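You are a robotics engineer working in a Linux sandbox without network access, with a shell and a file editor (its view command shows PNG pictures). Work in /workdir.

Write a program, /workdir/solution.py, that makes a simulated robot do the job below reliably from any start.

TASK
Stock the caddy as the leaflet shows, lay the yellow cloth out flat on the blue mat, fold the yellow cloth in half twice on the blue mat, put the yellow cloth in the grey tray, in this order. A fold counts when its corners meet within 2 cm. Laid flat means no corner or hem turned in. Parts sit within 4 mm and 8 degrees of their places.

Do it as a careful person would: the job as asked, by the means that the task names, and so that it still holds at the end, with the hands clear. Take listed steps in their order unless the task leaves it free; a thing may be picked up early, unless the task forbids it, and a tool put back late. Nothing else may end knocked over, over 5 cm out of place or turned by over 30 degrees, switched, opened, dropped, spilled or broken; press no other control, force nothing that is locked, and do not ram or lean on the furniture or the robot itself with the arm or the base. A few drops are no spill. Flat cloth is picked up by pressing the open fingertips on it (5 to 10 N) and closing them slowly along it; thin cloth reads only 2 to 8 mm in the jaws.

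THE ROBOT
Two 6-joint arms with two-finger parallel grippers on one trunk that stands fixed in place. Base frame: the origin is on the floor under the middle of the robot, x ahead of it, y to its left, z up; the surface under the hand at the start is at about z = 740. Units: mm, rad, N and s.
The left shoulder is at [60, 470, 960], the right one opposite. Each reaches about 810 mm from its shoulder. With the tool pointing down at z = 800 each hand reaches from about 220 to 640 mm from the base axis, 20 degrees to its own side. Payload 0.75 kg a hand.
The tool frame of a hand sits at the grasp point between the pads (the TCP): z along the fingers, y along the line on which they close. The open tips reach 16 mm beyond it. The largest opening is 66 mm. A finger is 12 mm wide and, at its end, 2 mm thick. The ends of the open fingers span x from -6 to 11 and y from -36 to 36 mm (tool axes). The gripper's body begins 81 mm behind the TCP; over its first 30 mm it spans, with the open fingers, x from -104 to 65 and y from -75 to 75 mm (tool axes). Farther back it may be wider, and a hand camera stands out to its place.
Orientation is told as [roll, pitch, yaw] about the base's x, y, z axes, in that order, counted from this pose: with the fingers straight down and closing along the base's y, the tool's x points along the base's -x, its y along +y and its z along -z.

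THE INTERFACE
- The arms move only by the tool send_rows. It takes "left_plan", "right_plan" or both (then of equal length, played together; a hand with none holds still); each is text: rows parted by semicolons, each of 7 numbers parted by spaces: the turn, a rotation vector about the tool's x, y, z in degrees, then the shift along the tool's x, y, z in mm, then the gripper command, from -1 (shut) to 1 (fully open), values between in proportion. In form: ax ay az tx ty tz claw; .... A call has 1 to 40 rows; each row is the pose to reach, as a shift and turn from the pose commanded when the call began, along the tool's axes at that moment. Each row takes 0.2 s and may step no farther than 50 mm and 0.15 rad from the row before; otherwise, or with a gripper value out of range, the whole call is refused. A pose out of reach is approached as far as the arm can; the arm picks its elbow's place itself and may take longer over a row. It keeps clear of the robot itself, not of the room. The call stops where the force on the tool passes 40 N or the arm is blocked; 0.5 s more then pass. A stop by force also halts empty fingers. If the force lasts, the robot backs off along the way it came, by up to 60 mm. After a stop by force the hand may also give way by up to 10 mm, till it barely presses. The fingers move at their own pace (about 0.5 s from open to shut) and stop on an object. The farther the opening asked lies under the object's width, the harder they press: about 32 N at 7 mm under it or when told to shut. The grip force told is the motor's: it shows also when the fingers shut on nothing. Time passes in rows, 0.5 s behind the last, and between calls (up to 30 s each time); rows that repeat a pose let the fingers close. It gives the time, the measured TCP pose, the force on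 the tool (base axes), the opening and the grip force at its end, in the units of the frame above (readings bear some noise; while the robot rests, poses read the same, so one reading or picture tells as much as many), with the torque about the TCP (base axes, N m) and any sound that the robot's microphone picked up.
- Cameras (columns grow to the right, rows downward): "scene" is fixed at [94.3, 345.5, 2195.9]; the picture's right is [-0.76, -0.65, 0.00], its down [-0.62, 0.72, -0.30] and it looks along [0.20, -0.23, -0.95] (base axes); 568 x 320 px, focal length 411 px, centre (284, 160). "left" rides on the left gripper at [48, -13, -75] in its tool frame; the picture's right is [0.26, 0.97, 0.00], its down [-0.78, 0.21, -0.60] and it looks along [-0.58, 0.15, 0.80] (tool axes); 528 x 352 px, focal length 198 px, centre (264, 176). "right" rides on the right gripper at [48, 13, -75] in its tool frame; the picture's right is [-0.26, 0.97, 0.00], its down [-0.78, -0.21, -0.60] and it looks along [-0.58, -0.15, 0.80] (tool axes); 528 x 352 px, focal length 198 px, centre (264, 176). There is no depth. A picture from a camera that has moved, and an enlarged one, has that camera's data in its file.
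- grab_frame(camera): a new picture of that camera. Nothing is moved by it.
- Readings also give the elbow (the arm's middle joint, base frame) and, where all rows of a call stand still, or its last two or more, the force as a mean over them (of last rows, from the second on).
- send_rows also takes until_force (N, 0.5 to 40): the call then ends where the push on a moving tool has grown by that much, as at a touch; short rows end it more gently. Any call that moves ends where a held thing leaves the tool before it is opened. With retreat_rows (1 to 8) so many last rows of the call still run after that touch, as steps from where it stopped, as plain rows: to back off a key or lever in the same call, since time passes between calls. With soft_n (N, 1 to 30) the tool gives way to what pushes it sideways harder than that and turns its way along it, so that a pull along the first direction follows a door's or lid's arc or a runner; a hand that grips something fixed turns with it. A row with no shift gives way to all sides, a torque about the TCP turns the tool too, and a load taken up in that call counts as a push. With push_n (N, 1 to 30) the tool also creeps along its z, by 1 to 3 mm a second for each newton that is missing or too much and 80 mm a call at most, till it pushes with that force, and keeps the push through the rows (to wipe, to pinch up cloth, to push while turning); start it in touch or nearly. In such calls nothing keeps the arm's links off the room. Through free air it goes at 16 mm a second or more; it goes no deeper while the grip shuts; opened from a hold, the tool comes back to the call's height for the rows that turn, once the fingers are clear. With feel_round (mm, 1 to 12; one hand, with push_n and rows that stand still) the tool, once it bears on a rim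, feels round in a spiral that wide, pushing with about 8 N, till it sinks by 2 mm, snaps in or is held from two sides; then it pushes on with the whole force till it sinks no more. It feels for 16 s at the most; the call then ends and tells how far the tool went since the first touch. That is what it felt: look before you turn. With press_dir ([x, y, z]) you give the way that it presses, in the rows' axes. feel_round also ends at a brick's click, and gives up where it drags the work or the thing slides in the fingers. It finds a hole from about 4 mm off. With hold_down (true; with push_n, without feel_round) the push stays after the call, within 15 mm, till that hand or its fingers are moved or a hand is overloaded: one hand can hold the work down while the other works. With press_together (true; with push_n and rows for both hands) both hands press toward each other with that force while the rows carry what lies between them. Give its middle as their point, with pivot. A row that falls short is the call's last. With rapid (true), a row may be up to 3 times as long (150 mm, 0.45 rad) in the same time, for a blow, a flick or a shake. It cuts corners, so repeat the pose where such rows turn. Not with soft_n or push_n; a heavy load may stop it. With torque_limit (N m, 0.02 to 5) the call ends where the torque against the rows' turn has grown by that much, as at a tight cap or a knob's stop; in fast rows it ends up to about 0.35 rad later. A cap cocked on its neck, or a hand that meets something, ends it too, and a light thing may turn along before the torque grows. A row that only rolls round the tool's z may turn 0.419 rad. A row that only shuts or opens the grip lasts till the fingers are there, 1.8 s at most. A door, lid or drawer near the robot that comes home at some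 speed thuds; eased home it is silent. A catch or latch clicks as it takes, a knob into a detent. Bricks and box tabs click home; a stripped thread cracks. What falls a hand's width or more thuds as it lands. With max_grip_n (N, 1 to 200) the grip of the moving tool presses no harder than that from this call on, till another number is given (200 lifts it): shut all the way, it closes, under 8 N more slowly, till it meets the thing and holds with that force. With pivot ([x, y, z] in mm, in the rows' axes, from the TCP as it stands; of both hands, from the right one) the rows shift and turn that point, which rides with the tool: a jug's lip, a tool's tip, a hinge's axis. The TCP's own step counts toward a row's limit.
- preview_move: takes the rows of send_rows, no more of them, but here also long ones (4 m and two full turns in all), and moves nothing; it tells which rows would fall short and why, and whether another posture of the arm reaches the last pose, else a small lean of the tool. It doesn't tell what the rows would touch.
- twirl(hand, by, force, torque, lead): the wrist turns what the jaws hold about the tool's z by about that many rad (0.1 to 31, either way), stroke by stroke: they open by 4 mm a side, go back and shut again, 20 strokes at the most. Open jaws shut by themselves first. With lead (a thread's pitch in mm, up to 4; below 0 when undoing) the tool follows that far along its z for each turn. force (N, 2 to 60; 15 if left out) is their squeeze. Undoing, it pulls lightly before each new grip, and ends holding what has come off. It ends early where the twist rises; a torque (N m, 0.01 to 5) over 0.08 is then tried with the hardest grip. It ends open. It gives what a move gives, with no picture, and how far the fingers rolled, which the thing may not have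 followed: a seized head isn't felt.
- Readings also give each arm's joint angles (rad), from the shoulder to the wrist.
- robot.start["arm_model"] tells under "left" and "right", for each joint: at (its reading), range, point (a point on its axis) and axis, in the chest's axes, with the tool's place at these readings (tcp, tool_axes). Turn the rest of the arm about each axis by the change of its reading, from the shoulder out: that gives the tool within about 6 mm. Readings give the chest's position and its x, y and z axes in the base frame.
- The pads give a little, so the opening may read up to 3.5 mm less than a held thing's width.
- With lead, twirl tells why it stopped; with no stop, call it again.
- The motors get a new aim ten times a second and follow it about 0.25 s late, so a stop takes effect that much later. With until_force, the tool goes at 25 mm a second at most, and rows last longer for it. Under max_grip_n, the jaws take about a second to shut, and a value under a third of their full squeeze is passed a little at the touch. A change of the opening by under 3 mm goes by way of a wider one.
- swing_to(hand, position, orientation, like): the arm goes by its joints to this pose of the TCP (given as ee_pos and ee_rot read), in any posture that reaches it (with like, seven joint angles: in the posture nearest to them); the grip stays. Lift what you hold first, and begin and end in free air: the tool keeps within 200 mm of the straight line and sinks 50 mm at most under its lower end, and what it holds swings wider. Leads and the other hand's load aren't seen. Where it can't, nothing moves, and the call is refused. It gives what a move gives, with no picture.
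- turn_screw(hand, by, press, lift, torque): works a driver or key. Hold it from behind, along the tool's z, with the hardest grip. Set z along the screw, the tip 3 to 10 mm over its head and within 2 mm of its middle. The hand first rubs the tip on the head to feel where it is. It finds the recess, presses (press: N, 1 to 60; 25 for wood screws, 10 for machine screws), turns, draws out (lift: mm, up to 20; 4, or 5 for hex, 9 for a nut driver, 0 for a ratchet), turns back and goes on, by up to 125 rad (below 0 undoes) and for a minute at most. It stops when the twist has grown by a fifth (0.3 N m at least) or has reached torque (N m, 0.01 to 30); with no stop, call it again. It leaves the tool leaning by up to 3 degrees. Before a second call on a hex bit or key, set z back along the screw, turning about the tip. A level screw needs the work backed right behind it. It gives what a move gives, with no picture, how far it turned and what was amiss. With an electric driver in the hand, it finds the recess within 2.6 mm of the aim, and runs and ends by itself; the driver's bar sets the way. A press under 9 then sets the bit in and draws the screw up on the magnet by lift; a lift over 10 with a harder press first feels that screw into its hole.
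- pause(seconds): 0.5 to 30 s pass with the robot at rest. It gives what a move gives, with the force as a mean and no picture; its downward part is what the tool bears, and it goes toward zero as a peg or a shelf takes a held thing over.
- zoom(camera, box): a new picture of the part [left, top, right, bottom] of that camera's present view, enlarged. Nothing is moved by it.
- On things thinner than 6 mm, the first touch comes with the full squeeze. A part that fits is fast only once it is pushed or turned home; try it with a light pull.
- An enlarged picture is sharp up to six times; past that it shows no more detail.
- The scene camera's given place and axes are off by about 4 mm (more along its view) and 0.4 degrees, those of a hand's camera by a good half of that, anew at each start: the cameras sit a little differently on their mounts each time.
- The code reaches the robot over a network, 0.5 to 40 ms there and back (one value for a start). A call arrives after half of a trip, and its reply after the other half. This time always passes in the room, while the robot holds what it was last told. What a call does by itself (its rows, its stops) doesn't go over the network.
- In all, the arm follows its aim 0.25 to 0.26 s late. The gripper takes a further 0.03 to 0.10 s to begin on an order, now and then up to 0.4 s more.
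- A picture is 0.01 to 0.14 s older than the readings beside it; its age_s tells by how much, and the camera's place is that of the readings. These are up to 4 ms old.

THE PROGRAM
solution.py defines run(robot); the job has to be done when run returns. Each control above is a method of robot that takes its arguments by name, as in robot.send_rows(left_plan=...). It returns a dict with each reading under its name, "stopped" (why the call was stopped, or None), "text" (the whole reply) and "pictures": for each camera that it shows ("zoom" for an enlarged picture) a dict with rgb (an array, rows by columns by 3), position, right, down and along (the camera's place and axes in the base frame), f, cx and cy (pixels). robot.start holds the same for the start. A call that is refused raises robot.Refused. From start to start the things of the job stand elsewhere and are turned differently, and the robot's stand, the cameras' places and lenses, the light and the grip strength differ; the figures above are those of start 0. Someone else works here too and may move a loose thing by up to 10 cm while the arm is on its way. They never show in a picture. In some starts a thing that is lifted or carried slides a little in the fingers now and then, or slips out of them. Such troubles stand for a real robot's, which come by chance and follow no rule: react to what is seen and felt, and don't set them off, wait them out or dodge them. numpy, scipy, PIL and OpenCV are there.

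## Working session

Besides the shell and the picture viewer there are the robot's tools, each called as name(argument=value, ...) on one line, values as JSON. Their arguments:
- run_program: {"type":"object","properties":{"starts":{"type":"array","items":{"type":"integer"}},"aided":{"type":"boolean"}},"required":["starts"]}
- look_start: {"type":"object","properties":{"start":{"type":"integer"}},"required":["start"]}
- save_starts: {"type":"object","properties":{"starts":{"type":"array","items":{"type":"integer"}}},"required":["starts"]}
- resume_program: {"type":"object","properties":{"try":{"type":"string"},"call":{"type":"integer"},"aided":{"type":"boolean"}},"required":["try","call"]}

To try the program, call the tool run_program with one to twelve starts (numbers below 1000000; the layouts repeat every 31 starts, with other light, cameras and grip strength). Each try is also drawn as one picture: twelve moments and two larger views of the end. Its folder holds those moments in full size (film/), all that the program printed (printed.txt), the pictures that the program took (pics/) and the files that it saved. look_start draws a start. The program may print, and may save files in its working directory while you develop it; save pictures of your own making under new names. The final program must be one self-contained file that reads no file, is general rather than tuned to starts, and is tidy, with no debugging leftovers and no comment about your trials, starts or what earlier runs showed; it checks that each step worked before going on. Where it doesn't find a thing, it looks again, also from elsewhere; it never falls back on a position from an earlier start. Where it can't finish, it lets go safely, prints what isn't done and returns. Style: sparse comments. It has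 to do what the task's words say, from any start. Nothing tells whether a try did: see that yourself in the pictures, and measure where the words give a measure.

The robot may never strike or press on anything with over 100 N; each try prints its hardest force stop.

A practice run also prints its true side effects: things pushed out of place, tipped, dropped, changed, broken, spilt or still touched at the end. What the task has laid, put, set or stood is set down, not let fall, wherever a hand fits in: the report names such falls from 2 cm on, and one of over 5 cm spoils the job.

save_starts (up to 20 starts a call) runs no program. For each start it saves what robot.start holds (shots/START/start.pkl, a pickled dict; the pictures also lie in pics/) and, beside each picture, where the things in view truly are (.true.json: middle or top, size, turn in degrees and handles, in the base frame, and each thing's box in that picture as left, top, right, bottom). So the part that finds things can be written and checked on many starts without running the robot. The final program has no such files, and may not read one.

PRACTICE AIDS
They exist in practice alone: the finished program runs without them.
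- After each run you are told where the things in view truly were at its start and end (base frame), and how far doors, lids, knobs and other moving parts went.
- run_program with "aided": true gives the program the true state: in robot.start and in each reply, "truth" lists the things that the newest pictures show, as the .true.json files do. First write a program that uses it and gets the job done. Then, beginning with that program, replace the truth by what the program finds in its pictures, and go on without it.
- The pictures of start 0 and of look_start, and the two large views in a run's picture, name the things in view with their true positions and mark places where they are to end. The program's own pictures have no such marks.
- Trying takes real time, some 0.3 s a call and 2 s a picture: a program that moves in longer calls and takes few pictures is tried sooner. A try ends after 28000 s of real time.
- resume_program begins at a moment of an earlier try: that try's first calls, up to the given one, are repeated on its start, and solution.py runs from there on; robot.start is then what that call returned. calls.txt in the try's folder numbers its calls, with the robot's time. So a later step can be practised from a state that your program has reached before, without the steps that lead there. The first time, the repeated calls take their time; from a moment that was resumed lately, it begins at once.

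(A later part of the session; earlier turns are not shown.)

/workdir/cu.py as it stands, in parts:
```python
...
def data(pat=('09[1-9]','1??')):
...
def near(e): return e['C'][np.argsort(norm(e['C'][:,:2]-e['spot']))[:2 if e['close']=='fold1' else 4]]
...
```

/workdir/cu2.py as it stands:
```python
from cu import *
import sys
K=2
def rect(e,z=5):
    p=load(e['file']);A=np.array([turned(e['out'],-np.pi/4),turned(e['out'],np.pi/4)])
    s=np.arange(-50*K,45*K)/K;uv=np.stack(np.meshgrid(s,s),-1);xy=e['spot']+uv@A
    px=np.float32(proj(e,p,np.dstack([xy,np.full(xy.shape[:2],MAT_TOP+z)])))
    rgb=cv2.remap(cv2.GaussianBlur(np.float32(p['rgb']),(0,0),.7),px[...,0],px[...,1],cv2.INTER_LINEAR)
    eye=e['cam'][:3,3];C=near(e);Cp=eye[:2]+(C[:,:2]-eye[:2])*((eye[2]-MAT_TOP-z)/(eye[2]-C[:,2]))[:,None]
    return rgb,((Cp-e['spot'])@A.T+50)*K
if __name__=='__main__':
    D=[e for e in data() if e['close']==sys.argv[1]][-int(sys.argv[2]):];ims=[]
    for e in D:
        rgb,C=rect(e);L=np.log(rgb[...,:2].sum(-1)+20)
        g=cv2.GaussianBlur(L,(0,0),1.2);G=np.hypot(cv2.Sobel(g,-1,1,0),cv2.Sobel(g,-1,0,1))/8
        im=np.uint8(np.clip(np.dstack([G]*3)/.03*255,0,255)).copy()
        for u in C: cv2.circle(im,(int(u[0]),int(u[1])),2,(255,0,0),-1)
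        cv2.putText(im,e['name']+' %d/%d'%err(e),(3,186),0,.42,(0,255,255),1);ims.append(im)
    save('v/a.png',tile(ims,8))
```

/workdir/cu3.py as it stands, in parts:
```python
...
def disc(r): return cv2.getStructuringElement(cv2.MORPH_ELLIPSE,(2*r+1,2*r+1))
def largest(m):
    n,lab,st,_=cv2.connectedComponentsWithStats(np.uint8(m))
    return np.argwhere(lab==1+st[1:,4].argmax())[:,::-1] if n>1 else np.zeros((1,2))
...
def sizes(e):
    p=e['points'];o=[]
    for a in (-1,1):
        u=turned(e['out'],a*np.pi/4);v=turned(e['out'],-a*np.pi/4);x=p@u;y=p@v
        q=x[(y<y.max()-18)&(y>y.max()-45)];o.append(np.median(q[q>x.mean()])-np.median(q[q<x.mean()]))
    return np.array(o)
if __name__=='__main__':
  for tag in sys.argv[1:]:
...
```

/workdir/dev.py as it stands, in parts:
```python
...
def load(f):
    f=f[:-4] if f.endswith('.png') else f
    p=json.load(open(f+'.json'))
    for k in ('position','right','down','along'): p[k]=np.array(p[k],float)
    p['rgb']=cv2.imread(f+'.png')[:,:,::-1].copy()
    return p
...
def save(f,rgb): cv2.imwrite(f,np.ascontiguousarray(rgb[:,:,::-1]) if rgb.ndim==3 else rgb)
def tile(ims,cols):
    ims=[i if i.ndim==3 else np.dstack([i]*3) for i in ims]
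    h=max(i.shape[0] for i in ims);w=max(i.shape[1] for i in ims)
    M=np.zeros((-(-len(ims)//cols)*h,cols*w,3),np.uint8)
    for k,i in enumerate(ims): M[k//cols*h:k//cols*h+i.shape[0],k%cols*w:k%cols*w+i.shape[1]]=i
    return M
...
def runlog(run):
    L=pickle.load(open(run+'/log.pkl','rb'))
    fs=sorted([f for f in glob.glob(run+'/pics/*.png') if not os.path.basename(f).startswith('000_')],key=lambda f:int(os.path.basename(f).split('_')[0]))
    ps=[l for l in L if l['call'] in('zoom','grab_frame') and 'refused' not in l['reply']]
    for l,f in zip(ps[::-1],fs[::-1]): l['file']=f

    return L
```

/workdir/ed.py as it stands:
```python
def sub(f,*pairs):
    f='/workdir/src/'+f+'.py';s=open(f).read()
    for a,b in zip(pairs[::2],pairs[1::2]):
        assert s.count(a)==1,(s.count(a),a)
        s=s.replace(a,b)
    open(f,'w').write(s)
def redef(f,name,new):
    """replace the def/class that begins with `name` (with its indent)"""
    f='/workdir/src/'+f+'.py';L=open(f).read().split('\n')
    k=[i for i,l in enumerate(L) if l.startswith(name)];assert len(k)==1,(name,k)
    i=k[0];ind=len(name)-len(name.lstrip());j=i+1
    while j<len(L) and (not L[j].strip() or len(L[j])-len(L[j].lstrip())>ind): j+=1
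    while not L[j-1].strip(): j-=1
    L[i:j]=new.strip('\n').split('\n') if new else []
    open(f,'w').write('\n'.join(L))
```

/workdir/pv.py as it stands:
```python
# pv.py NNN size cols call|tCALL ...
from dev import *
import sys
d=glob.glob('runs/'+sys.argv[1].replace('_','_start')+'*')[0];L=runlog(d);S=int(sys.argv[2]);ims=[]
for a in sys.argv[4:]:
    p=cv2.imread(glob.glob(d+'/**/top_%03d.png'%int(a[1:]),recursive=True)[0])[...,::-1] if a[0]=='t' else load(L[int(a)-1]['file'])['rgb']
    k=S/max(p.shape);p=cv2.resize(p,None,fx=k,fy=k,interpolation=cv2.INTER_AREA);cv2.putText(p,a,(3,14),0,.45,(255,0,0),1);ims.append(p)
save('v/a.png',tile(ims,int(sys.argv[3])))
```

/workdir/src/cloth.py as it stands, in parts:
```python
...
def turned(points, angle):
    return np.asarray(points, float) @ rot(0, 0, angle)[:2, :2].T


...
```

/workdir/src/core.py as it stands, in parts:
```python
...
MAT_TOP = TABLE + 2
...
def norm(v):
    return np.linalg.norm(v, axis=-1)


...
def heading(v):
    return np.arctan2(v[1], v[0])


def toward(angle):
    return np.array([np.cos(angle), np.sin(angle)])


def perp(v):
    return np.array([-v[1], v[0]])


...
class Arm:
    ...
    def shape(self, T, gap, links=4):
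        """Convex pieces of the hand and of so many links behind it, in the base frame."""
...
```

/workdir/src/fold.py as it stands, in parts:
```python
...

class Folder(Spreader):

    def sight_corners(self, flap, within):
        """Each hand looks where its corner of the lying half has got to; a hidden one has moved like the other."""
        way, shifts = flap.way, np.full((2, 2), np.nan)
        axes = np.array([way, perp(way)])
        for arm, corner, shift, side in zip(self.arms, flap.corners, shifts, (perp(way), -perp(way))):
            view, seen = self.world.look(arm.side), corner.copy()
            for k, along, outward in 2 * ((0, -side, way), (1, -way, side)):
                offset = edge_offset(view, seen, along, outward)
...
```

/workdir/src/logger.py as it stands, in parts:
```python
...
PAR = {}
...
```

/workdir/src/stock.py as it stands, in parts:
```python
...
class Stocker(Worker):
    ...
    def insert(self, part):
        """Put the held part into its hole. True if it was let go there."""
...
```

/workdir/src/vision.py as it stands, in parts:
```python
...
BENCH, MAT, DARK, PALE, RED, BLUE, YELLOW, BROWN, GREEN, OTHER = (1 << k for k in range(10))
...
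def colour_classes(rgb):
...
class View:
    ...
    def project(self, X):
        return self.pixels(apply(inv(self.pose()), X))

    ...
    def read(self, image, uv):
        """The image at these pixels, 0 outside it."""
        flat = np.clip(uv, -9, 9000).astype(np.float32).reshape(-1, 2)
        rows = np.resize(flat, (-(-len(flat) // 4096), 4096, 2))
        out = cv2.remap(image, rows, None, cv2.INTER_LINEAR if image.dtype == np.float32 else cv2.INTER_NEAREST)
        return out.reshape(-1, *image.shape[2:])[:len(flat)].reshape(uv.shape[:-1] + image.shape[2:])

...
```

View /workdir/v/a.png

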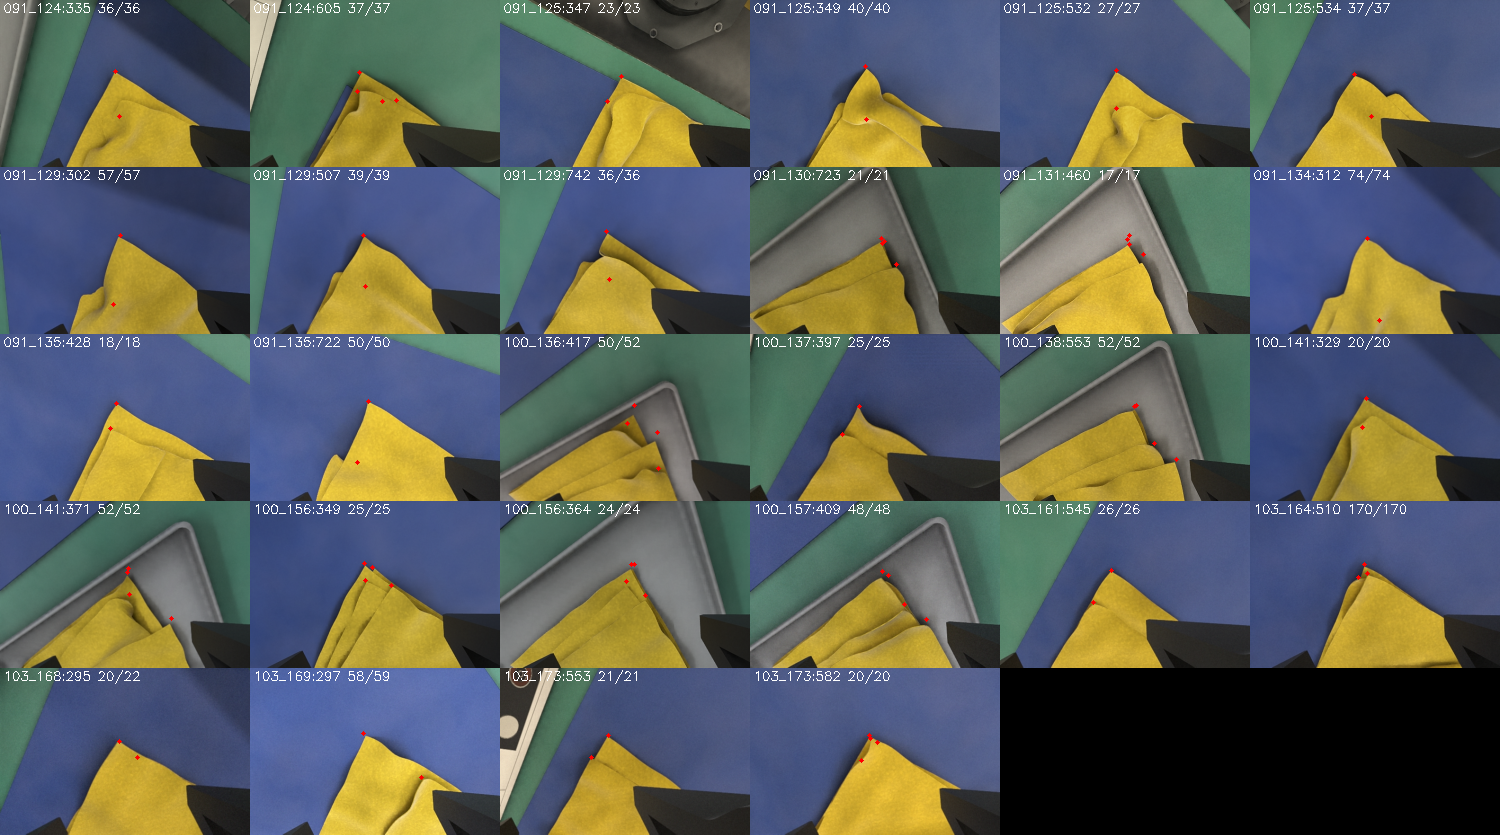

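```bash
cd /workdir && cat > cu4.py <<'E'
from cu3 import *
def lines(L):
    out=[]
    g=np.stack(np.mgrid[-16:17,-16:17],-1)
    for a in np.arange(0,np.pi,np.pi/24):
        u,v=g@toward(a)/1.3,g@perp(toward(a))/7
        k=(u*u-1)*np.exp(-(u*u+v*v)/2);k-=k.mean()
        out.append(cv2.filter2D(L,-1,k/abs(k).sum()))
    return np.max(out,0)
def measure2(e,f=3.):
    rgb,C=rect(e);Y=colour_classes(rgb*e['gain'])==YELLOW
    R=lines(np.log(rgb[...,:2].sum(-1)+20))
    t=f*np.percentile(R[Y],30)
    E=R>t
    top=largest(cv2.erode(np.uint8(Y&~E),disc(7)));whole=largest(cv2.morphologyEx(np.uint8(Y),cv2.MORPH_CLOSE,disc(4)))
    P=[top[top.sum(1).argmax()]+8]+[whole[(whole@d).argmax()] for d in ((1,.3),(1,1),(.3,1))]
    P=np.array(P,float)
    return norm(P[:,None]-P).max()/K,P,C,R/t*f
if __name__=='__main__':
    N='091_124:335 091_135:428 091_130:723 091_131:460 100_156:349 100_156:364 103_161:545 103_173:553 100_141:329 103_166:432 103_173:412 100_138:553 100_157:409 103_163:430 103_164:510 091_125:347'.split();ims=[]
    for e in data():
        if e['name'] in N:
            m,P,C,R=measure2(e,4);im=np.uint8(np.clip(np.dstack([R]*3)/8*255,0,255)).copy()
            for u in C: cv2.circle(im,(int(u[0]),int(u[1])),2,(255,0,0),-1)
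            for u in P: cv2.circle(im,(int(u[0]),int(u[1])),2,(0,255,0),-1)
            cv2.putText(im,e['name']+' %d %d'%(err(e)[0],m),(3,186),0,.42,(0,255,255),1);ims.append(im)
    save('v/a.png',tile(ims,8))
E
python3 cu4.py
```

```text
(no output)
```

View /workdir/v/a.png

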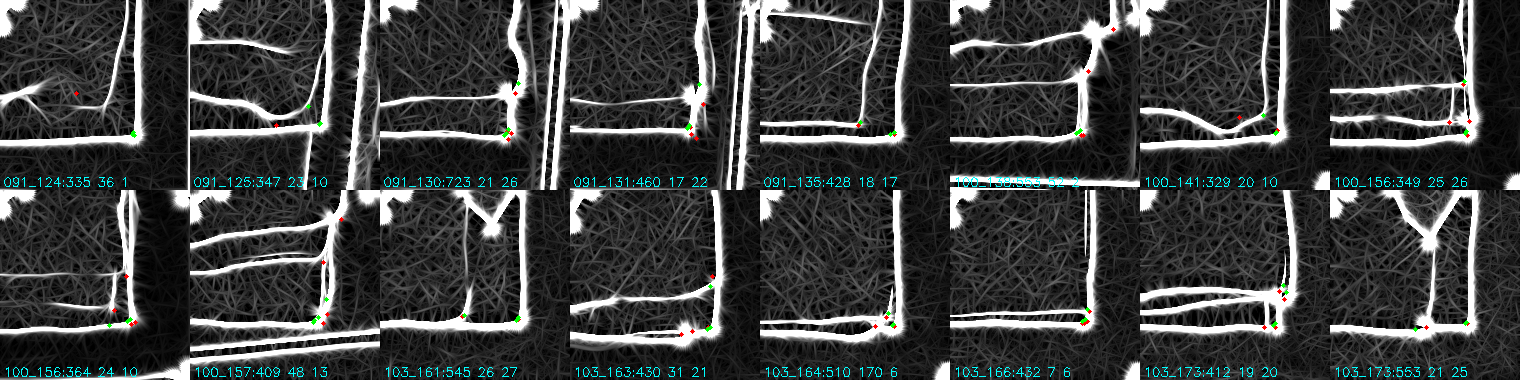

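```bash
cd /workdir && grep -h "layers" runs/103_*/notes.txt | tr '\n' ';'; echo; python3 - <<'E'
from dev import *
L=runlog('runs/103_start164')
print([(i+1,l['call'][:4],l['reply'].get('left_finger_gap'),l['reply'].get('right_finger_gap')) for i,l in enumerate(L) if 488<i<506])
E
python3 pv.py 103_164 380 4 494 497 500 t508
```

```text
[336] layers 2.20 6 408 480;[328] layers 3.00 0 460 480;[353] layers 2.00 0 483 483;[413] layers 2.00 0 451 481;[328] layers 4.70 0 479 479;[493] layers 1.60 0 476 478;[311] layers 2.70 0 475 480;[493] layers 3.10 0 474 480;[415] layers 2.10 0 479 479;[306] layers 2.00 0 470 479;[421] layers 2.20 0 469 478;[395] layers 3.40 0 480 480;[563] layers 4.50 0 480 480;
[(490, 'send', 39.5, 40.3), (491, 'send', 3.1, 5.5), (492, 'send', 2.3, 1.6), (493, 'grab', None, None), (494, 'send', 2.3, 1.6), (495, 'grab', None, None), (496, 'grab', None, None), (497, 'send', 2.3, 1.6), (498, 'grab', None, None), (499, 'grab', None, None), (500, 'send', 2.3, 1.6), (501, 'grab', None, None), (502, 'grab', None, None), (503, 'send', 2.3, 1.6), (504, 'send', 23.4, 23.7), (505, 'send', 64.5, 64.0), (506, 'send', 64.2, 63.7)]Traceback (most recent call last):
  File "/workdir/pv.py", line 6, in <module>
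    p=cv2.imread(glob.glob(d+'/**/top_%03d.png'%int(a[1:]),recursive=True)[0])[...,::-1] if a[0]=='t' else load(L[int(a)-1]['file'])['rgb']
                                                                                                                ~~~~~~~~~~~^^^^^^^^
KeyError: 'file'
```

View /workdir/v/a.png

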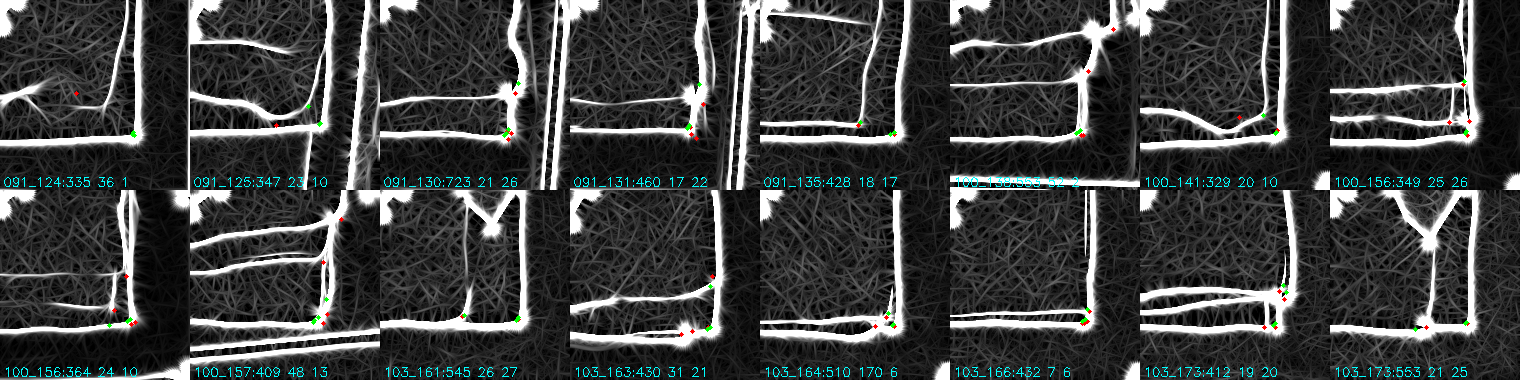

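```bash
cd /workdir && grep -h "^\[49[1-4]\] \(up\|mid\|nipped\)" runs/103_start164/notes.txt | cut -c1-170; grep -h -B4 "layers" runs/10[0-3]_*/notes.txt | grep "nipped\|layers" | sed 's/\] \[\[.*//' | tr '\n' ' ' | sed 's/\[[0-9]*\] nipped/\n/g' | awk '{print $2,$5,$6}' | tr '\n' '|'; python3 pv.py 103_164 380 4 493 496 499 t508
```

```text
[491] nipped [3.1, 5.5] [[13.0, -2.0, 3.0], [11.0, 5.0, -1.0]] [[-5.0, 3.0, 19.0], [-7.0, -4.0, 17.0]]
[492] up tips [[324, 38, 764], [340, -59, 765]] C [[580, -61, 748], [332, -76, 762], [344, -80, 763], [574, -48, 756]]
[494] mid tips [[271, 28, 869], [281, -70, 867]] C [[472, -75, 748], [226, -9, 785], [286, -91, 864], [466, -62, 756]]
  |3.0 2.60 0|2.5 2.30 0|8.1 2.40 0|2.9 2.80 0|2.7 2.40 13|4.8 1.90 0|3.4 3.00 0|11.6 11.20 0|2.4 2.00 0|4.1 2.20 0|3.4 3.20 0|2.2 1.90 0|4.8 2.20 0|6.4 2.20 136|2.2 2.00 0|4.3 2.20 6|3.5 3.00 0|2.5 2.00 0|2.3 2.00 0|4.7 4.70 0|5.5 1.60 0|3.1 2.70 0|3.1 3.10 0|4.4 2.10 0|4.4 2.00 0|4.2 2.20 0|3.9 3.40 0|4.5 4.50 0|
```

View /workdir/v/a.png

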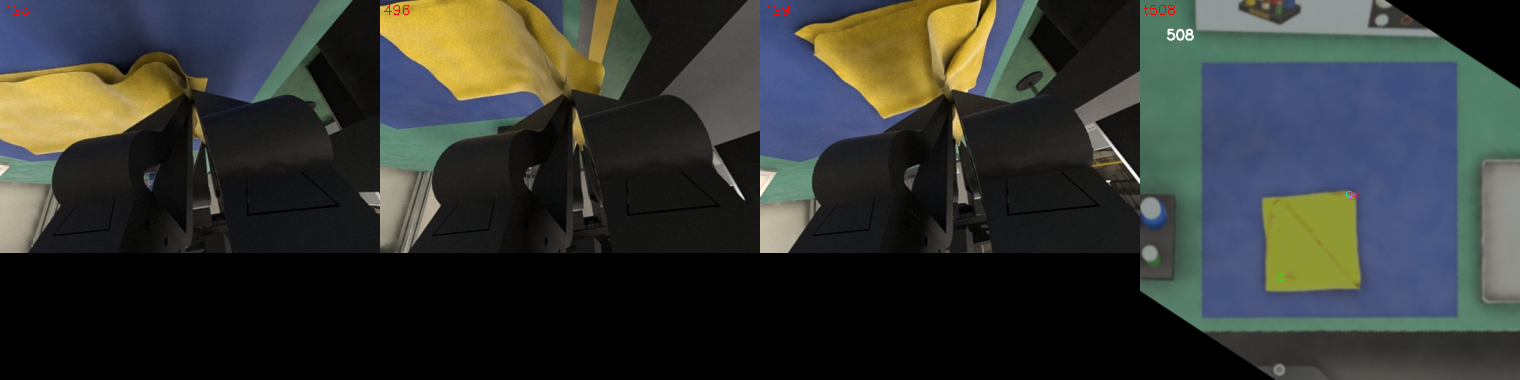

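```bash
cd /workdir && for d in runs/103_*; do echo -n "${d##*start}: "; grep -h "DO \|===== \|MISSED" $d/notes.txt | sed 's/^\[[0-9]*\] //; s/DO //; s/===== \([a-z0-9]*\) \([0-9]*\).*/<\1\2>/; s/MISSED.*/x/' | grep -v pins | tr '\n' ' ' | sed 's/3>/>/g'; echo; done
```

```text
159: <flatten21> tip hemn hemn hem hemF stroke <flat> <fold1> <turned> <fold2> <tray> <flatten647> tip x tip chord hemn hemn chord chord tip chord chord hemn 
160: 
161: <flatten229> tip chord hemn hem stroke <flat> <fold1> <turned> <fold2> <tray> <flatten60> tip tip tip tip x chord x hemn hem stroke <flat> <fold1> <turned> 
162: <flatten22> tip x chord hemn hem hemF <flat> <fold1> <turned> <fold2> <tray> <flatten655> tip tip tip hemn chord hemn hem stroke hemF stroke <flat> 
163: <flatten212> tip x chord hemn hem hemF hem hemF hem stroke <flat> <fold1> <turned> <fold2> <tray> <flatten802> tip hemn hemn chord hemn stroke hem <flat> 
164: <flatten228> tip chord hemn hem <flat> <fold1> <turned> <fold2> <tray> <flatten572> tip hemn hemn hemn hem <flat> <fold1> <turned> <fold2> 
165: <flatten205> tip chord hemn stroke <flat> <fold1> <turned> <fold2> <tray> <flatten532> tip tip tip chord hemn hem <flat> <fold1> <turned> <fold2> 
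166: <flatten248> tip chord hemn hem hemF hem stroke hemF stroke <flat> <fold1> <turned> <fold2> <tray> <flatten797> tip tip tip x chord hemn chord tip 
167: <flatten259> tip chord chord hemn hemn hem hemF 
168: <flatten209> tip chord hemn <flat> <fold1> <turned> <fold2> <flatten475> tip hemn hem <flat> <fold1> <turned> <fold2> <tray> <flatten778> tip hemn hemn chord tip chord x hemn 
169: <flatten222> tip chord hemn stroke hem <flat> <fold1> <flatten46> hemn chord tip chord tip tip hemn hemn hemn hemn chord tip 
173: <flatten255> tip chord hemn hem stroke hemF stroke <flat> <fold1> <turned> <fold2> <tray> <flatten707> tip tip chord hemn hem stroke <flat> <fold1> <turned> <fold2> 
```

```bash
cd /workdir && sed -n '1,100p' src/vision.py; sed -n '/^class World/,$p' src/vision.py
```

```text
# ---------------------------------------------------------------- pictures

BENCH, MAT, DARK, PALE, RED, BLUE, YELLOW, BROWN, GREEN, OTHER = (1 << k for k in range(10))
ANY = 1023
GROUND = BENCH | MAT


def colour_classes(rgb):
    logs = np.log(rgb + 8)
    a, b = logs[..., 0] - logs[..., 1], logs[..., 2] - logs[..., 1]
    light = rgb.mean(-1)
    grey = (abs(a - .01) < .19) & (abs(b + .04) < .2)
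    rules = [(light < 22, DARK), (a > .78 - .35 * np.minimum(b + .3, 0), RED),
             ((a > np.maximum(.25, -.45 * b)) & (b > -1.1), BROWN),
             ((a > -.1) & (b < -.42), YELLOW), ((a < -.3) & (b < -.41), GREEN),
             ((a < -.39) & (b > .2), BLUE), ((a < .05) & (b > .16), MAT),
             ((a < -.18), BENCH), (grey & (light < 98), DARK), (grey, PALE)]
    return np.select([r for r, _ in rules], [c for _, c in rules], OTHER).astype(np.uint16)


class View:
    """A picture with its colours balanced and classed; what the robot hides has class 0."""

    def __init__(self, world, camera, picture):
        self.world, self.arm = world, world.body.arms.get(camera)
        self.f, self.centre = picture['f'], np.array([picture['cx'], picture['cy']])
        self.told = camera_pose(picture)
        if self.arm:
            self.q = self.arm.joints(self.told @ inv(self.arm.mount))
        rgb = cv2.GaussianBlur(np.asarray(picture['rgb'], np.float32), (0, 0), .7)
        r, g, b = rgb.transpose(2, 0, 1)
        samples = [((g > 1.3 * r) & (g < 1.95 * r) & (g > 1.04 * b) & (b > 1.06 * r), (78, 120, 98)),
                   ((b > 1.3 * g) & (b < 2 * g) & (g > r) & (g < 1.5 * r) & (b > 50), (69, 82, 128))]
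        seen, colour = max(samples, key=lambda s: s[0].sum())
        if seen.sum() > 3000:
            world.gains[camera] = np.float32(colour / np.median(rgb[seen], 0))
        self.rgb = rgb * world.gains.get(camera, 1)
        self.size = np.array(rgb.shape[1::-1])
        self.colours = colour_classes(self.rgb)
        self.classes = self.colours * ~self.robot_mask()

    def robot_mask(self):
        mask = np.zeros(self.rgb.shape[:2], np.uint8)
        into = inv(self.pose())
        for arm in self.world.body.arms.values():
            pieces = arm.shape(arm.tool, arm.gap)[:4 if arm is self.arm else None]
            for piece in pieces:
                X = apply(into, piece)
                if (X[:, 2] > 8).sum() > 2:
                    cv2.fillConvexPoly(mask, cv2.convexHull(np.int32(self.pixels(X[X[:, 2] > 8]))), 1)
        spread = int(self.f * (.03 if self.arm else .01))
        near = cv2.dilate(mask, np.ones((2 * spread + 1,) * 2, np.uint8))
        dark = cv2.dilate(np.uint8(self.colours & (DARK | PALE | OTHER) > 0) * near, np.ones((5, 5), np.uint8))
        return dark > 0

    def pose(self, x=None):
        x = self.world.x if x is None else x
        if not self.arm:
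            return self.told @ nudge(x[SCENE])
        error = x[ARM[self.arm.side]]
        return self.arm.true_pose(self.q, error) @ self.arm.camera_on_tool(error)

    def pixels(self, X):
        return X[..., :2] / np.maximum(X[..., 2:], 1) * self.f + self.centre - .5

    def project(self, X):
        return self.pixels(apply(inv(self.pose()), X))

    def on_plane(self, uv, z):
        C = self.pose()
        d = (np.asarray(uv, float) + .5 - self.centre) / self.f
        d = d @ C[:3, :2].T + C[:3, 2]
        return C[:3, 3] + d * ((z - C[2, 3]) / np.minimum(d[..., 2:], -1e-3))

    def read(self, image, uv):
        """The image at these pixels, 0 outside it."""
        flat = np.clip(uv, -9, 9000).astype(np.float32).reshape(-1, 2)
        rows = np.resize(flat, (-(-len(flat) // 4096), 4096, 2))
        out = cv2.remap(image, rows, None, cv2.INTER_LINEAR if image.dtype == np.float32 else cv2.INTER_NEAREST)
        return out.reshape(-1, *image.shape[2:])[:len(flat)].reshape(uv.shape[:-1] + image.shape[2:])

    def find_edges(self, uv, normal, reach, inner, outer, lenience):
        """How far along each normal the picture has an edge, at best from an inner to an outer class."""
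        s = np.arange(-np.ceil(reach.max()) - 3, np.ceil(reach.max()) + 3.1, .5)
        line = uv[:, None] + s[:, None] * normal[:, None]
        rgb, classes = self.read(self.rgb, line), self.read(self.classes, line)
        fits = (classes[:, :-10] & inner[:, None] > 0) & (classes[:, 10:] & outer[:, None] > 0)
        step = rgb[:, 6:-4] - rgb[:, 4:-6]
        shade = (outer == DARK)[:, None]
        strength = np.where(shade, np.maximum(-step.sum(-1), 0) / 1.7, norm(step))
        fits &= np.where(shade, rgb[:, 10:].sum(-1) < .88 * rgb[:, :-10].sum(-1), classes[:, :-10] != classes[:, 10:])
        s = s[5:-5]
        rated = strength * np.maximum(fits, lenience) * (abs(s) <= reach[:, None]) * (1 - .3 * abs(s) / reach[:, None])
        best = rated.argmax(1)
        near = np.clip(best[:, None] + np.arange(-3, 4), 0, len(s) - 1)
        weights = np.take_along_axis(strength, near, 1) ** 2 + 1e-9
        return (weights * s[near]).sum(1) / weights.sum(1), rated.max(1) > 3.5


class World:
    """One Kalman filter over the places of things and the errors of arms and cameras."""

    def __init__(self, body):
        self.body, self.gains = body, {}
        self.parts = leaflet_parts()
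        self.caddy = Caddy(self.parts)
        self.mat = Mat()
        self.tray = Tray()
        self.leaflet = Leaflet('leaflet')
        self.things = [self.mat, self.tray, self.leaflet, self.caddy] + self.parts
        self.x = np.zeros(54 + 6 * len(self.things))
        self.P = np.eye(len(self.x))
        self.forget(SCENE, [4, 4, 8, .007, .007, .007])
        for k, thing in enumerate(self.things):
            thing.world, thing.slot = self, slice(54 + 6 * k, 60 + 6 * k)
        for side, arm in body.arms.items():
            arm.error = self.x[ARM[side]]
            self.forget(ARM[side], ARM_SPREAD)
            self.tie_fingertips(arm)

    def forget(self, slot, spread):
        self.x[slot] = self.P[slot, :] = self.P[:, slot] = 0
        self.loosen(slot, spread)

    def loosen(self, slot, spread):
        self.P[slot, slot] += np.diag(np.square(spread))

    def put(self, thing, T, spread=None, holder=None):
        thing.base, thing.holder = T, holder
        self.forget(thing.slot, thing.slack if spread is None else spread)

    def tie_fingertips(self, arm):
        """However the joints err, the fingertips lie within some millimetres of their reading."""
        slot = ARM[arm.side]
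        q = arm.joints(arm.pointing(at((420, arm.shoulder[1] / 3), TABLE + 100)))
        H = np.array([arm.true_pose(q, e)[:3, 3] - arm.forward(q)[:3, 3] for e in np.eye(21) * 1e-4]).T / 1e-4
        P = self.P[slot, slot]
        P -= P @ H.T @ np.linalg.solve(H @ P @ H.T + 25 * np.eye(3), H @ P)

    def look(self, camera):
        return View(self, camera, self.body.robot.grab_frame(camera=camera)['pictures'][camera])

    def zoom(self, camera, points):
        """An enlarged picture that holds these points."""
        arm, whole = self.body.arms.get(camera), self.body.robot.start['pictures'][camera]
        C = arm.tool @ arm.camera_on_tool() if arm else camera_pose(whole) @ nudge(self.x[SCENE])
        size = np.array(whole['rgb'].shape[1::-1])
        X = apply(inv(C), points)
        uv = np.clip(X[:, :2] / np.maximum(X[:, 2:], 1) * whole['f'] + size / 2, 0, size)
        half = size / 2 * max((np.ptp(uv, axis=0) / size).max(), 1 / 6)
        if half[0] > .45 * size[0]:
            return self.look(camera)
        middle = np.clip((uv.min(0) + uv.max(0)) / 2, half, size - half)
        box = [int(round(v)) for v in (*(middle - half), *(middle + half))]
        return View(self, camera, self.body.robot.zoom(camera=camera, box=box)['pictures']['zoom'])

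    def ground(self, xy):
        for slab, top in ((self.tray, TABLE + Tray.FLOOR), (self.mat, MAT_TOP)):
            if slab.base is not None and slab.beyond(xy) < 0:
                return top
        return TABLE

    def rate(self, thing, views, xy, yaw):
        """How well the thing, standing at each of these places, explains the views."""
        groups = thing.probes()
        hits, shown = np.zeros((2, len(groups), len(xy)))
        bonus = 0.
        for view in views:
            angle = heading((view.pose()[:2, 3] - xy).T) if isinstance(thing, Part) else yaw
            c, s = np.cos(angle)[:, None], np.sin(angle)[:, None]

            def place(X):
                return view.project(np.stack([xy[:, :1] + c * X[:, 0] - s * X[:, 1],
                                              xy[:, 1:] + s * X[:, 0] + c * X[:, 1], TABLE + X[:, 2] + 0 * c], -1))
            weight = np.minimum(norm(np.ptp(place(groups[0][0][::3]), axis=1)) / 14, 1) ** 2
            for k, (X, colour) in enumerate(groups):
                classes = view.read(view.classes, place(X))
                hits[k] += weight * (classes & colour > 0).mean(1)
                shown[k] += weight * (classes > 0).mean(1)
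            bonus = bonus + thing.bonus(view, place)
        share = hits / (shown + .08)
        share[2:] = .5 + .5 * share[2:]
        return share.prod(0) * (1 + bonus / (shown[0] + .08))

    def gone(self, thing, views):
        """Whether the views show bare bench where the thing stood."""
        X = apply(thing.pose, thing.hull() * [.6, .6, .8])
        classes = np.hstack([view.read(view.classes, view.project(X)) for view in views])
        return (classes & GROUND > 0).sum() > .35 * (classes > 0).sum() + 2

    def search(self, thing, views, near=None, within=150.):
        """Put the thing where the views show it best; False if they do not show it."""
        xy = np.stack(np.meshgrid(*[np.arange(*r, thing.grid) for r in WORK_AREA]), -1).reshape(-1, 2)
        if near is not None:
            xy = xy[norm(xy - near) < within]
        if isinstance(thing, Slab):
            xy = xy[xy[:, 0] > PLINTH[0] + thing.half.min()]
        if isinstance(thing, (Part, Caddy)):
            xy = xy[norm(xy - self.body.left.shoulder[:2]) < 830]
        for other in self.things[1:3]:
            if other.base is not None and other is not thing:
                xy = xy[other.distance(apply(inv(other.pose), np.c_[xy, np.full(len(xy), TABLE)])) > 0]
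        X, colour = thing.probes()[0]
        if not isinstance(thing, Leaflet):
            X = X[::3] * UP if isinstance(thing, Part) else ring(8) * (thing.half.min() - 12) + X[0]
        X = np.c_[xy, np.full(len(xy), TABLE)][:, None] + X[:9]
        classes = np.hstack([view.read(view.classes, view.project(X)) for view in views])
        xy = xy[(classes & colour > 0).sum(1) > (.6 if isinstance(thing, Slab) else .25) * (classes > 0).sum(1) + .5]
        if not len(xy):
            return False
        scores = np.array([self.rate(thing, views, xy, np.full(len(xy), yaw)) for yaw in thing.yaws])
        turn, spot = np.unravel_index(scores.argmax(), scores.shape)
        note('search', thing.name, xy[spot], np.degrees(thing.yaws[turn]), scores.max(), len(xy))
        if scores.max() < thing.least:
            return False
        z = self.ground(xy[spot]) if isinstance(thing, Part) else TABLE
        self.put(thing, pose(at(xy[spot], z), rot(0, 0, thing.yaws[turn])))
        return True

    def seen_from(self, view, thing, x):
        """The thing's pose in the camera's frame under the state x."""
        T = thing.local(x)
        if thing.holder is view.arm is not None:
            return inv(view.arm.camera_on_tool(x[ARM[view.arm.side]])) @ T
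        return inv(view.pose(x) @ nudge(x[SHAKE])) @ T

    def visible_edges(self, view, thing, T):
        eye = inv(T)[:3, 3]
        X, along, out, inner, outer = (np.concatenate(v) for v in zip(*thing.edges(eye)))
        uv = view.pixels(apply(T, X))
        normal = unit((view.pixels(apply(T, X + .1 * along)) - uv)[:, ::-1] * [1, -1])
        normal *= np.sign(((view.pixels(apply(T, X + .1 * out)) - uv) * normal).sum(1))[:, None]
        shown = (view.read(view.classes, uv + 3 * normal) > 0) & (view.read(view.classes, uv - 3 * normal) > 0)
        shown &= apply(T, X)[:, 2] > 20
        for other in [self.caddy] + self.parts:
            if other is not thing and other.base is not None:
                into = inv(other.pose) @ thing.pose
                shown &= ~other.hides(apply(into, eye), apply(into, X))
        return X[shown], uv[shown], normal[shown], inner[shown], outer[shown]

    def fit(self, view, thing, least=.5):
        """Match the thing's edges and learn from them: the share that match, or None if too little of it shows."""
        self.forget(SHAKE, [.25] * 3 + [.0008] * 3)
        x, L = self.x.copy(), np.linalg.cholesky(self.P + 1e-12 * np.eye(len(self.x)))
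        used = np.r_[SHAKE, thing.slot, ARM[view.arm.side] if view.arm else SCENE]
        for shrink in (1, .5, .2, 0):
            T = self.seen_from(view, thing, x)
            X, uv, normal, inner, outer = self.visible_edges(view, thing, T)
            if len(X) < thing.enough:
                return None
            H = np.zeros((len(X), len(x)))
            for k in used:
                moved = self.seen_from(view, thing, x + 1e-5 * (np.arange(len(x)) == k))
                H[:, k] = ((view.pixels(apply(moved, X)) - uv) * normal).sum(1) / 1e-5
            A = H @ L
            blur = np.hypot(.6, .3 * view.f / np.median(apply(T, X)[:, 2]))
            reach = np.minimum(2.5 * norm(A), 45) * shrink + 3.5 * blur
            offset, found = view.find_edges(uv, normal, reach, inner, outer, thing.lenience)
            target, miss = offset + H @ (x - self.x), offset
            for scale in np.geomspace(reach.max() / 2, blur, 8):
                weight = found / (1 + (miss / scale / 1.5) ** 2) ** 2 / max(blur, scale / 2) ** 2 * min(1, 40 / len(X))
                info = np.eye(len(x)) + A.T @ (A * weight[:, None])
                y = np.linalg.solve(info, A.T @ (weight * target))
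                miss = target - A @ y
            x = self.x + L @ y
        good = found & (abs(miss) < 2.2 * blur)
        note('fit', thing.name, view.arm.side if view.arm else 'scene', good.sum(), '/', len(X), 'rms', float(np.sqrt(np.mean(miss[good] ** 2))) if good.any() else 0, 'y', norm(y), 'd', (x - self.x)[thing.slot] * [1, 1, 1, 57, 57, 57])
        self.debug = uv + normal * (offset - miss)[:, None], good; snap(view, self, thing.name)  # DEV
        if good.mean() < least or norm(y) > 7:
            return False
        self.x[:] = x
        P = L @ np.linalg.solve(info, L.T)
        self.P = (P + P.T) / 2
        return good.mean()

    def fit_best(self, view, thing, guesses, spread):
        """Fit from each of these poses, and keep the best match."""
        x, P, trials = self.x.copy(), self.P, []
        for T in guesses:
            self.x[:], self.P = x, P.copy()
            self.put(thing, T, spread, thing.holder)
            trials.append((self.fit(view, thing, .4) or 0, T, self.x.copy(), self.P))
        share, thing.base, self.x[:], self.P = max(trials, key=lambda trial: trial[0])
        return share

    def clearance(self, X, ignore=()):
        """The least distance from these points to anything that stands on the bench."""
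        least = min(60., np.maximum(X[:, 0] - PLINTH[0], X[:, 2] - PLINTH[1]).min())
        for thing in self.things[1:]:
            if thing.base is not None and thing not in ignore and not thing.holder:
                local = apply(inv(thing.pose), X)
                local = local[norm(local[:, :2]) < thing.radius + least]
                least = thing.distance(local).min(initial=least)
        return least
```

```bash
cd /workdir && python3 - <<'E'
from dev import *
n=0;out=[]
for d in sorted(glob.glob('runs/*')):
    try: L=pickle.load(open(glob.glob(d+'/**/log.pkl',recursive=True)[0],'rb'))
    except Exception as e: continue
    last={};n+=1;seen=set()
    for i,l in enumerate(L):
        for t in l['reply'].get('truth',[]):
            nm=t['name']
            if any(k in nm for k in('tray','caddy','mat','leaflet')):
                p=np.array(t.get('centre',t.get('top')))[:2]
                if nm in last and np.linalg.norm(p-last[nm])>12 and nm not in seen: seen.add(nm);out.append('%s:%d %s %s'%(d[5:].replace('start',''),i+1,nm[-5:],(p-last[nm]).astype(int)))
                last[nm]=p
print(n,' | '.join(out))
E
grep -l GONE runs/*/notes.txt | wc -l; grep -h GONE runs/*/notes.txt | sed 's/\[//; s/\]//' | awk '{print $3,$4,$1}' | sort | tr '\n' ';' | cut -c1-1500
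```

```text
205 031_17:255  tray [14 -1] | 031_17:255  tray [14 -1] | 079_64:538  tray [  2 -18] | 079_64:538  tray [  2 -18] | 089_100:69 caddy [-9 13] | 090_103:59 caddy [-11 -37] | 096_125:44 caddy [-1 20] | 101_125:31  tray [-92  13] | 101_125:31  tray [-92  13] | 103_167:263  tray [-9 13] | 103_167:263  tray [-9 13]
21
alcohol dispenser 22;alcohol dispenser 23;alcohol dispenser 42;lacquer bottle 22;lacquer bottle 22;lacquer bottle 23;lacquer bottle 37;lacquer bottle 40;lacquer bottle 49;lacquer bottle 50;solder tube 103;solder tube 103;solder tube 103;solder tube 112;solder tube 121;solder tube 130;solder tube 130;solder tube 130;solder tube 130;solder tube 131;solder tube 131;solder tube 139;solder tube 139;solder tube 140;solder tube 140;solder tube 141;solder tube 22;solder tube 22;solder tube 22;solder tube 22;solder tube 22;solder tube 22;solder tube 23;solder tube 23;solder tube 23;solder tube 23;solder tube 49;solder tube 49;solder tube 49;solder tube 49;solder tube 49;solder tube 50;solder tube 50;solder tube 50;solder tube 50;solder tube 50;solder tube 58;solder tube 61;solder tube 67;solder tube 76;solder tube 76;solder tube 76;solder tube 76;solder tube 76;solder tube 76;solder tube 77;solder tube 77;solder tube 77;solder tube 85;solder tube 85;solder tube 85;solder tube 86;solder tube 86;solder tube 94;swab tube 100;
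```

```bash
cd /workdir && python3 - <<'E'
from ed import *
sub('fold','''class Folder(Spreader):
''','''def disc(radius):
    return cv2.getStructuringElement(cv2.MORPH_ELLIPSE, (2 * radius + 1,) * 2)


def dark_lines(image):
    grid, responses = np.stack(np.mgrid[-16:17, -16:17], -1), []
    for angle in np.arange(24) * np.pi / 24:
        across, along = grid @ toward(angle) / 1.3, grid @ perp(toward(angle)) / 7
        kernel = (across ** 2 - 1) * np.exp(-(across ** 2 + along ** 2) / 2)
        responses.append(cv2.filter2D(image, -1, kernel - kernel.mean()))
    return np.max(responses, 0)


def patches(mask, least):
    count, labels, stats, _ = cv2.connectedComponentsWithStats(np.uint8(mask))
    return [labels == k for k in range(1, count) if stats[k, cv2.CC_STAT_AREA] > least]


def stagger(view, corner, outward):
    """How far apart a close view shows the corners of the outline and that of the top layer, which its hems' shadows bound."""
    steps = np.arange(-88, 24, .5)
    grid = np.stack(np.meshgrid(steps, steps), -1)
    xy = corner + turned(grid, heading(outward) - np.pi / 4)
    uv = view.project(np.dstack([xy, np.full(xy.shape[:2], MAT_TOP + 5)]))
    cloth = cv2.morphologyEx(np.uint8(view.read(view.classes, uv) == YELLOW), cv2.MORPH_CLOSE, disc(4)) > 0
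    lines = dark_lines(np.log(view.read(view.rgb, uv)[..., :2].sum(-1) + 20))
    for whole in patches(cloth, 6000):
        plain = whole & (lines < PAR.get('k', 3.4) * np.percentile(lines[whole], 30))
        layers = [grid[patch] for patch in patches(cv2.erode(np.uint8(plain), disc(6)), 900)]
        if layers:
            top, rim = min(layers, key=lambda layer: layer.sum(1).min()), grid[whole]
            points = np.vstack([top[top.sum(1).argmax()] + 4, rim[(rim @ [[1, 1, .2], [.2, 1, 1]]).argmax(0)]])
            PAR['dbg'] = plain, points  # DEV
            return norm(points[:, None] - points).max()
    return np.inf


class Folder(Spreader):
''')
E
cat > cu5.py <<'E'
from cu3 import data,err,near,sizes,proj,sheet
from lib import *
import sys
class V(View):
    def __init__(s,e):
        p=load(e['file']);s.f,s.centre=p['f'],np.array([p['cx'],p['cy']]);s.e=e
        s.rgb=cv2.GaussianBlur(np.float32(p['rgb']),(0,0),.7)*e['gain'];s.classes=colour_classes(s.rgb)
    def pose(s): return s.e['cam']
def m(e): return stagger(V(e),e.get('corner',e['spot']+22*e['out']),e['out'])
if __name__=='__main__':
  D=data(('10?',))
  for k in (3.,3.8):
    PAR['k']=k
    for tag in ('fold1','fold2','tray'):
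        print(k,tag,'|'.join('%d %d'%r for r in sorted((err(e)[0],min(m(e),999)) for e in D if e['close']==tag)))
E
python3 cu5.py
```

```text
3.0 fold1 1 3|1 2|1 12|2 2|2 15|2 10|2 23|2 3|3 4|3 18|4 12|4 22|4 1|4 8|4 58|5 2|5 5|5 8|5 15|5 7|5 14|6 27|6 5|6 6|6 12|7 13|7 6|7 8|7 9|8 13|9 11|10 10|10 18|10 13|10 23|10 34|10 11|11 11|12 10|12 14|12 20|13 8|13 13|14 14|14 19|15 25|15 23|15 16|16 18|16 15|17 15|17 24|20 25|20 2|20 24|20 17|21 25|25 27|26 27|29 32|58 68
3.0 fold2 7 7|12 9|14 15|17 15|17 22|18 16|19 22|20 4|21 26|22 30|24 25|25 27|29 37|30 28|31 28|33 37|34 29|34 41|35 40|36 33|37 31|39 44|54 54|64 51|170 19|267 19|278 24
3.0 tray 12 12|20 21|22 24|23 34|24 11|24 26|24 31|25 31|26 32|26 28|29 25|29 34|30 35|45 51|48 56|50 59|52 25|52 60|54 54
3.8 fold1 1 3|1 2|1 12|2 2|2 2|2 10|2 23|2 3|3 4|3 19|4 12|4 22|4 1|4 5|4 8|5 2|5 5|5 8|5 8|5 5|5 6|6 7|6 4|6 6|6 11|7 13|7 6|7 8|7 9|8 13|9 11|10 10|10 18|10 17|10 23|10 33|10 12|11 11|12 10|12 14|12 20|13 8|13 13|14 14|14 15|15 16|15 22|15 16|16 18|16 15|17 15|17 23|20 19|20 2|20 25|20 10|21 25|25 27|26 27|29 32|58 60
3.8 fold2 7 6|12 9|14 15|17 15|17 20|18 15|19 22|20 2|21 25|22 30|24 25|25 25|29 35|30 28|31 28|33 37|34 27|34 41|35 40|36 35|37 30|39 44|54 54|64 51|170 19|267 19|278 24
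3.8 tray 12 3|20 21|22 24|23 34|24 9|24 26|24 29|25 28|26 31|26 28|29 25|29 33|30 35|45 51|48 56|50 46|52 16|52 60|54 54
```

```bash
cd /workdir && cat > cu6.py <<'E'
from cu5 import *
ims=[]
for e in data(eval(sys.argv[1])):
    x=m(e);t=err(e)[0]
    if abs(x-t)>7 and min(x,t)<26 and max(x,t)>16 and t<200:
        plain,P=PAR['dbg'];v=V(e);s=np.arange(-88,24,.5);g=np.stack(np.meshgrid(s,s),-1);c=e.get('corner',e['spot']+22*e['out']);xy=c+turned(g,heading(e['out'])-np.pi/4)
        im=v.read(v.rgb,v.project(np.dstack([xy,np.full(xy.shape[:2],MAT_TOP+5)])));im[(im[...,0]>im[...,2]*1.5)&~plain]*=[.8,.7,1];im=np.uint8(np.clip(im,0,255)).copy()
        for u in (turned(near(e)[:,:2]-c,np.pi/4-heading(e['out']))+88)*2: cv2.circle(im,(int(u[0]),int(u[1])),2,(255,0,0),-1)
        for u in (P+88)*2: cv2.circle(im,(int(u[0]),int(u[1])),2,(0,255,255),-1)
        cv2.putText(im,e['name']+' %d %d'%(t,min(x,999)),(3,220),0,.42,(255,255,255),1);ims.append(im)
save('v/a.png',tile(ims[-21:],7))
E
python3 cu6.py "('10?',)"
```

```text
(no output)
```

View /workdir/v/a.png

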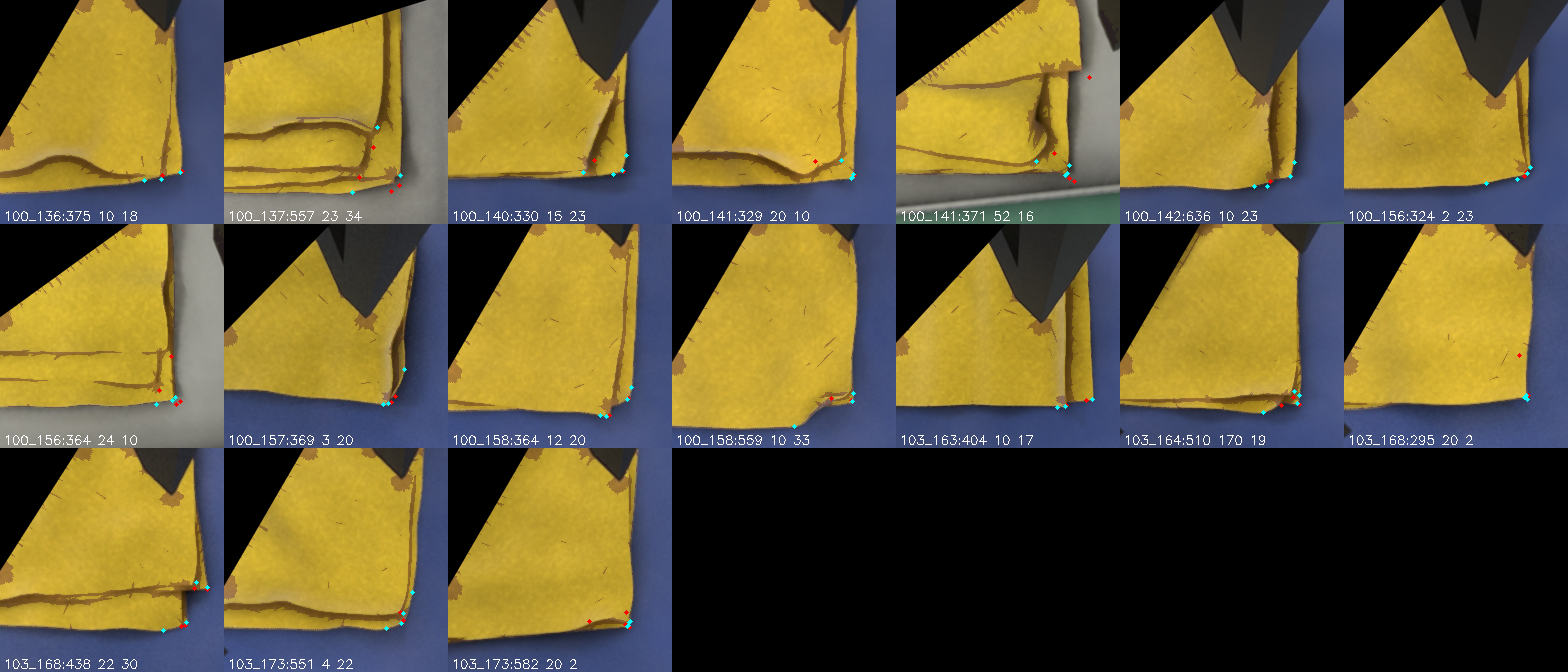

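```bash
cd /workdir && python3 - <<'E'
from ed import *
sub('fold','[[1, 1, .2], [.2, 1, 1]]','[[1, 1, .45], [.45, 1, 1]]','disc(6)), 900','disc(9)), 500','argmax()] + 4','argmax()] + 6')
E
sed -i 's/for k in (3.,3.8)/for k in (3.3,)/' cu5.py; python3 cu5.py; python3 - <<'E'
import sys;sys.path.insert(0,'/workdir')
from cu5 import *
for tag in ('fold1','fold2','tray'):
    print(tag,'|'.join('%d %d %d,%d'%r for r in sorted((err(e)[0],m(e),*sorted(sizes(e))) for e in data(('10?',)) if e['close']==tag) if r[1]<20))
E
```

```text
3.3 fold1 1 2|1 2|1 7|2 3|2 17|2 2|2 9|2 2|3 11|3 20|4 21|4 5|4 1|4 4|4 61|5 2|5 3|5 7|5 9|5 6|5 13|6 25|6 5|6 9|6 22|7 11|7 5|7 7|7 6|8 12|9 10|10 10|10 9|10 4|10 12|10 14|10 7|11 10|12 11|12 18|12 15|13 7|13 11|14 13|14 17|15 25|15 21|15 12|16 17|16 15|17 13|17 17|20 24|20 2|20 36|20 9|21 25|25 27|26 26|29 17|58 67
3.3 fold2 7 6|12 9|14 15|17 13|17 20|18 14|19 19|20 4|21 25|22 24|24 18|25 27|29 33|30 27|31 19|33 32|34 26|34 40|35 41|36 32|37 32|39 45|54 40|64 51|170 6|267 13|278 24
3.3 tray 12 11|20 20|22 18|23 28|24 11|24 20|24 29|25 28|26 32|26 27|29 20|29 33|30 35|45 45|48 55|50 59|52 18|52 57|54 52
fold1 1 2 140,279|1 2 139,279|1 7 141,283|2 2 138,280|2 3 139,284|2 2 139,284|2 9 139,276|2 2 140,278|3 11 138,284|4 3 138,283|4 5 139,284|4 1 141,284|4 4 134,281|5 2 139,279|5 3 140,284|5 7 140,278|5 9 138,283|5 6 140,283|5 13 139,283|6 5 136,282|6 9 140,283|7 11 137,284|7 5 140,280|7 7 142,284|7 6 139,276|8 12 138,282|9 10 142,284|10 10 139,283|10 8 141,280|10 4 132,282|10 12 139,282|10 14 141,287|10 4 141,279|11 10 136,287|12 11 140,284|12 18 138,284|12 15 140,285|13 7 137,279|13 11 135,282|14 13 140,284|14 18 151,284|15 12 139,285|16 17 136,284|16 15 130,280|17 13 136,283|17 17 144,282|20 2 139,279|20 9 140,277|29 17 138,280
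fold2 7 6 142,143|12 9 140,145|14 15 143,145|17 13 139,147|18 14 143,146|19 19 142,148|20 4 138,144|31 19 145,155|170 6 139,144|267 13 142,269
tray 12 11 144,147|22 17 145,148|24 11 142,157|52 16 140,165
```

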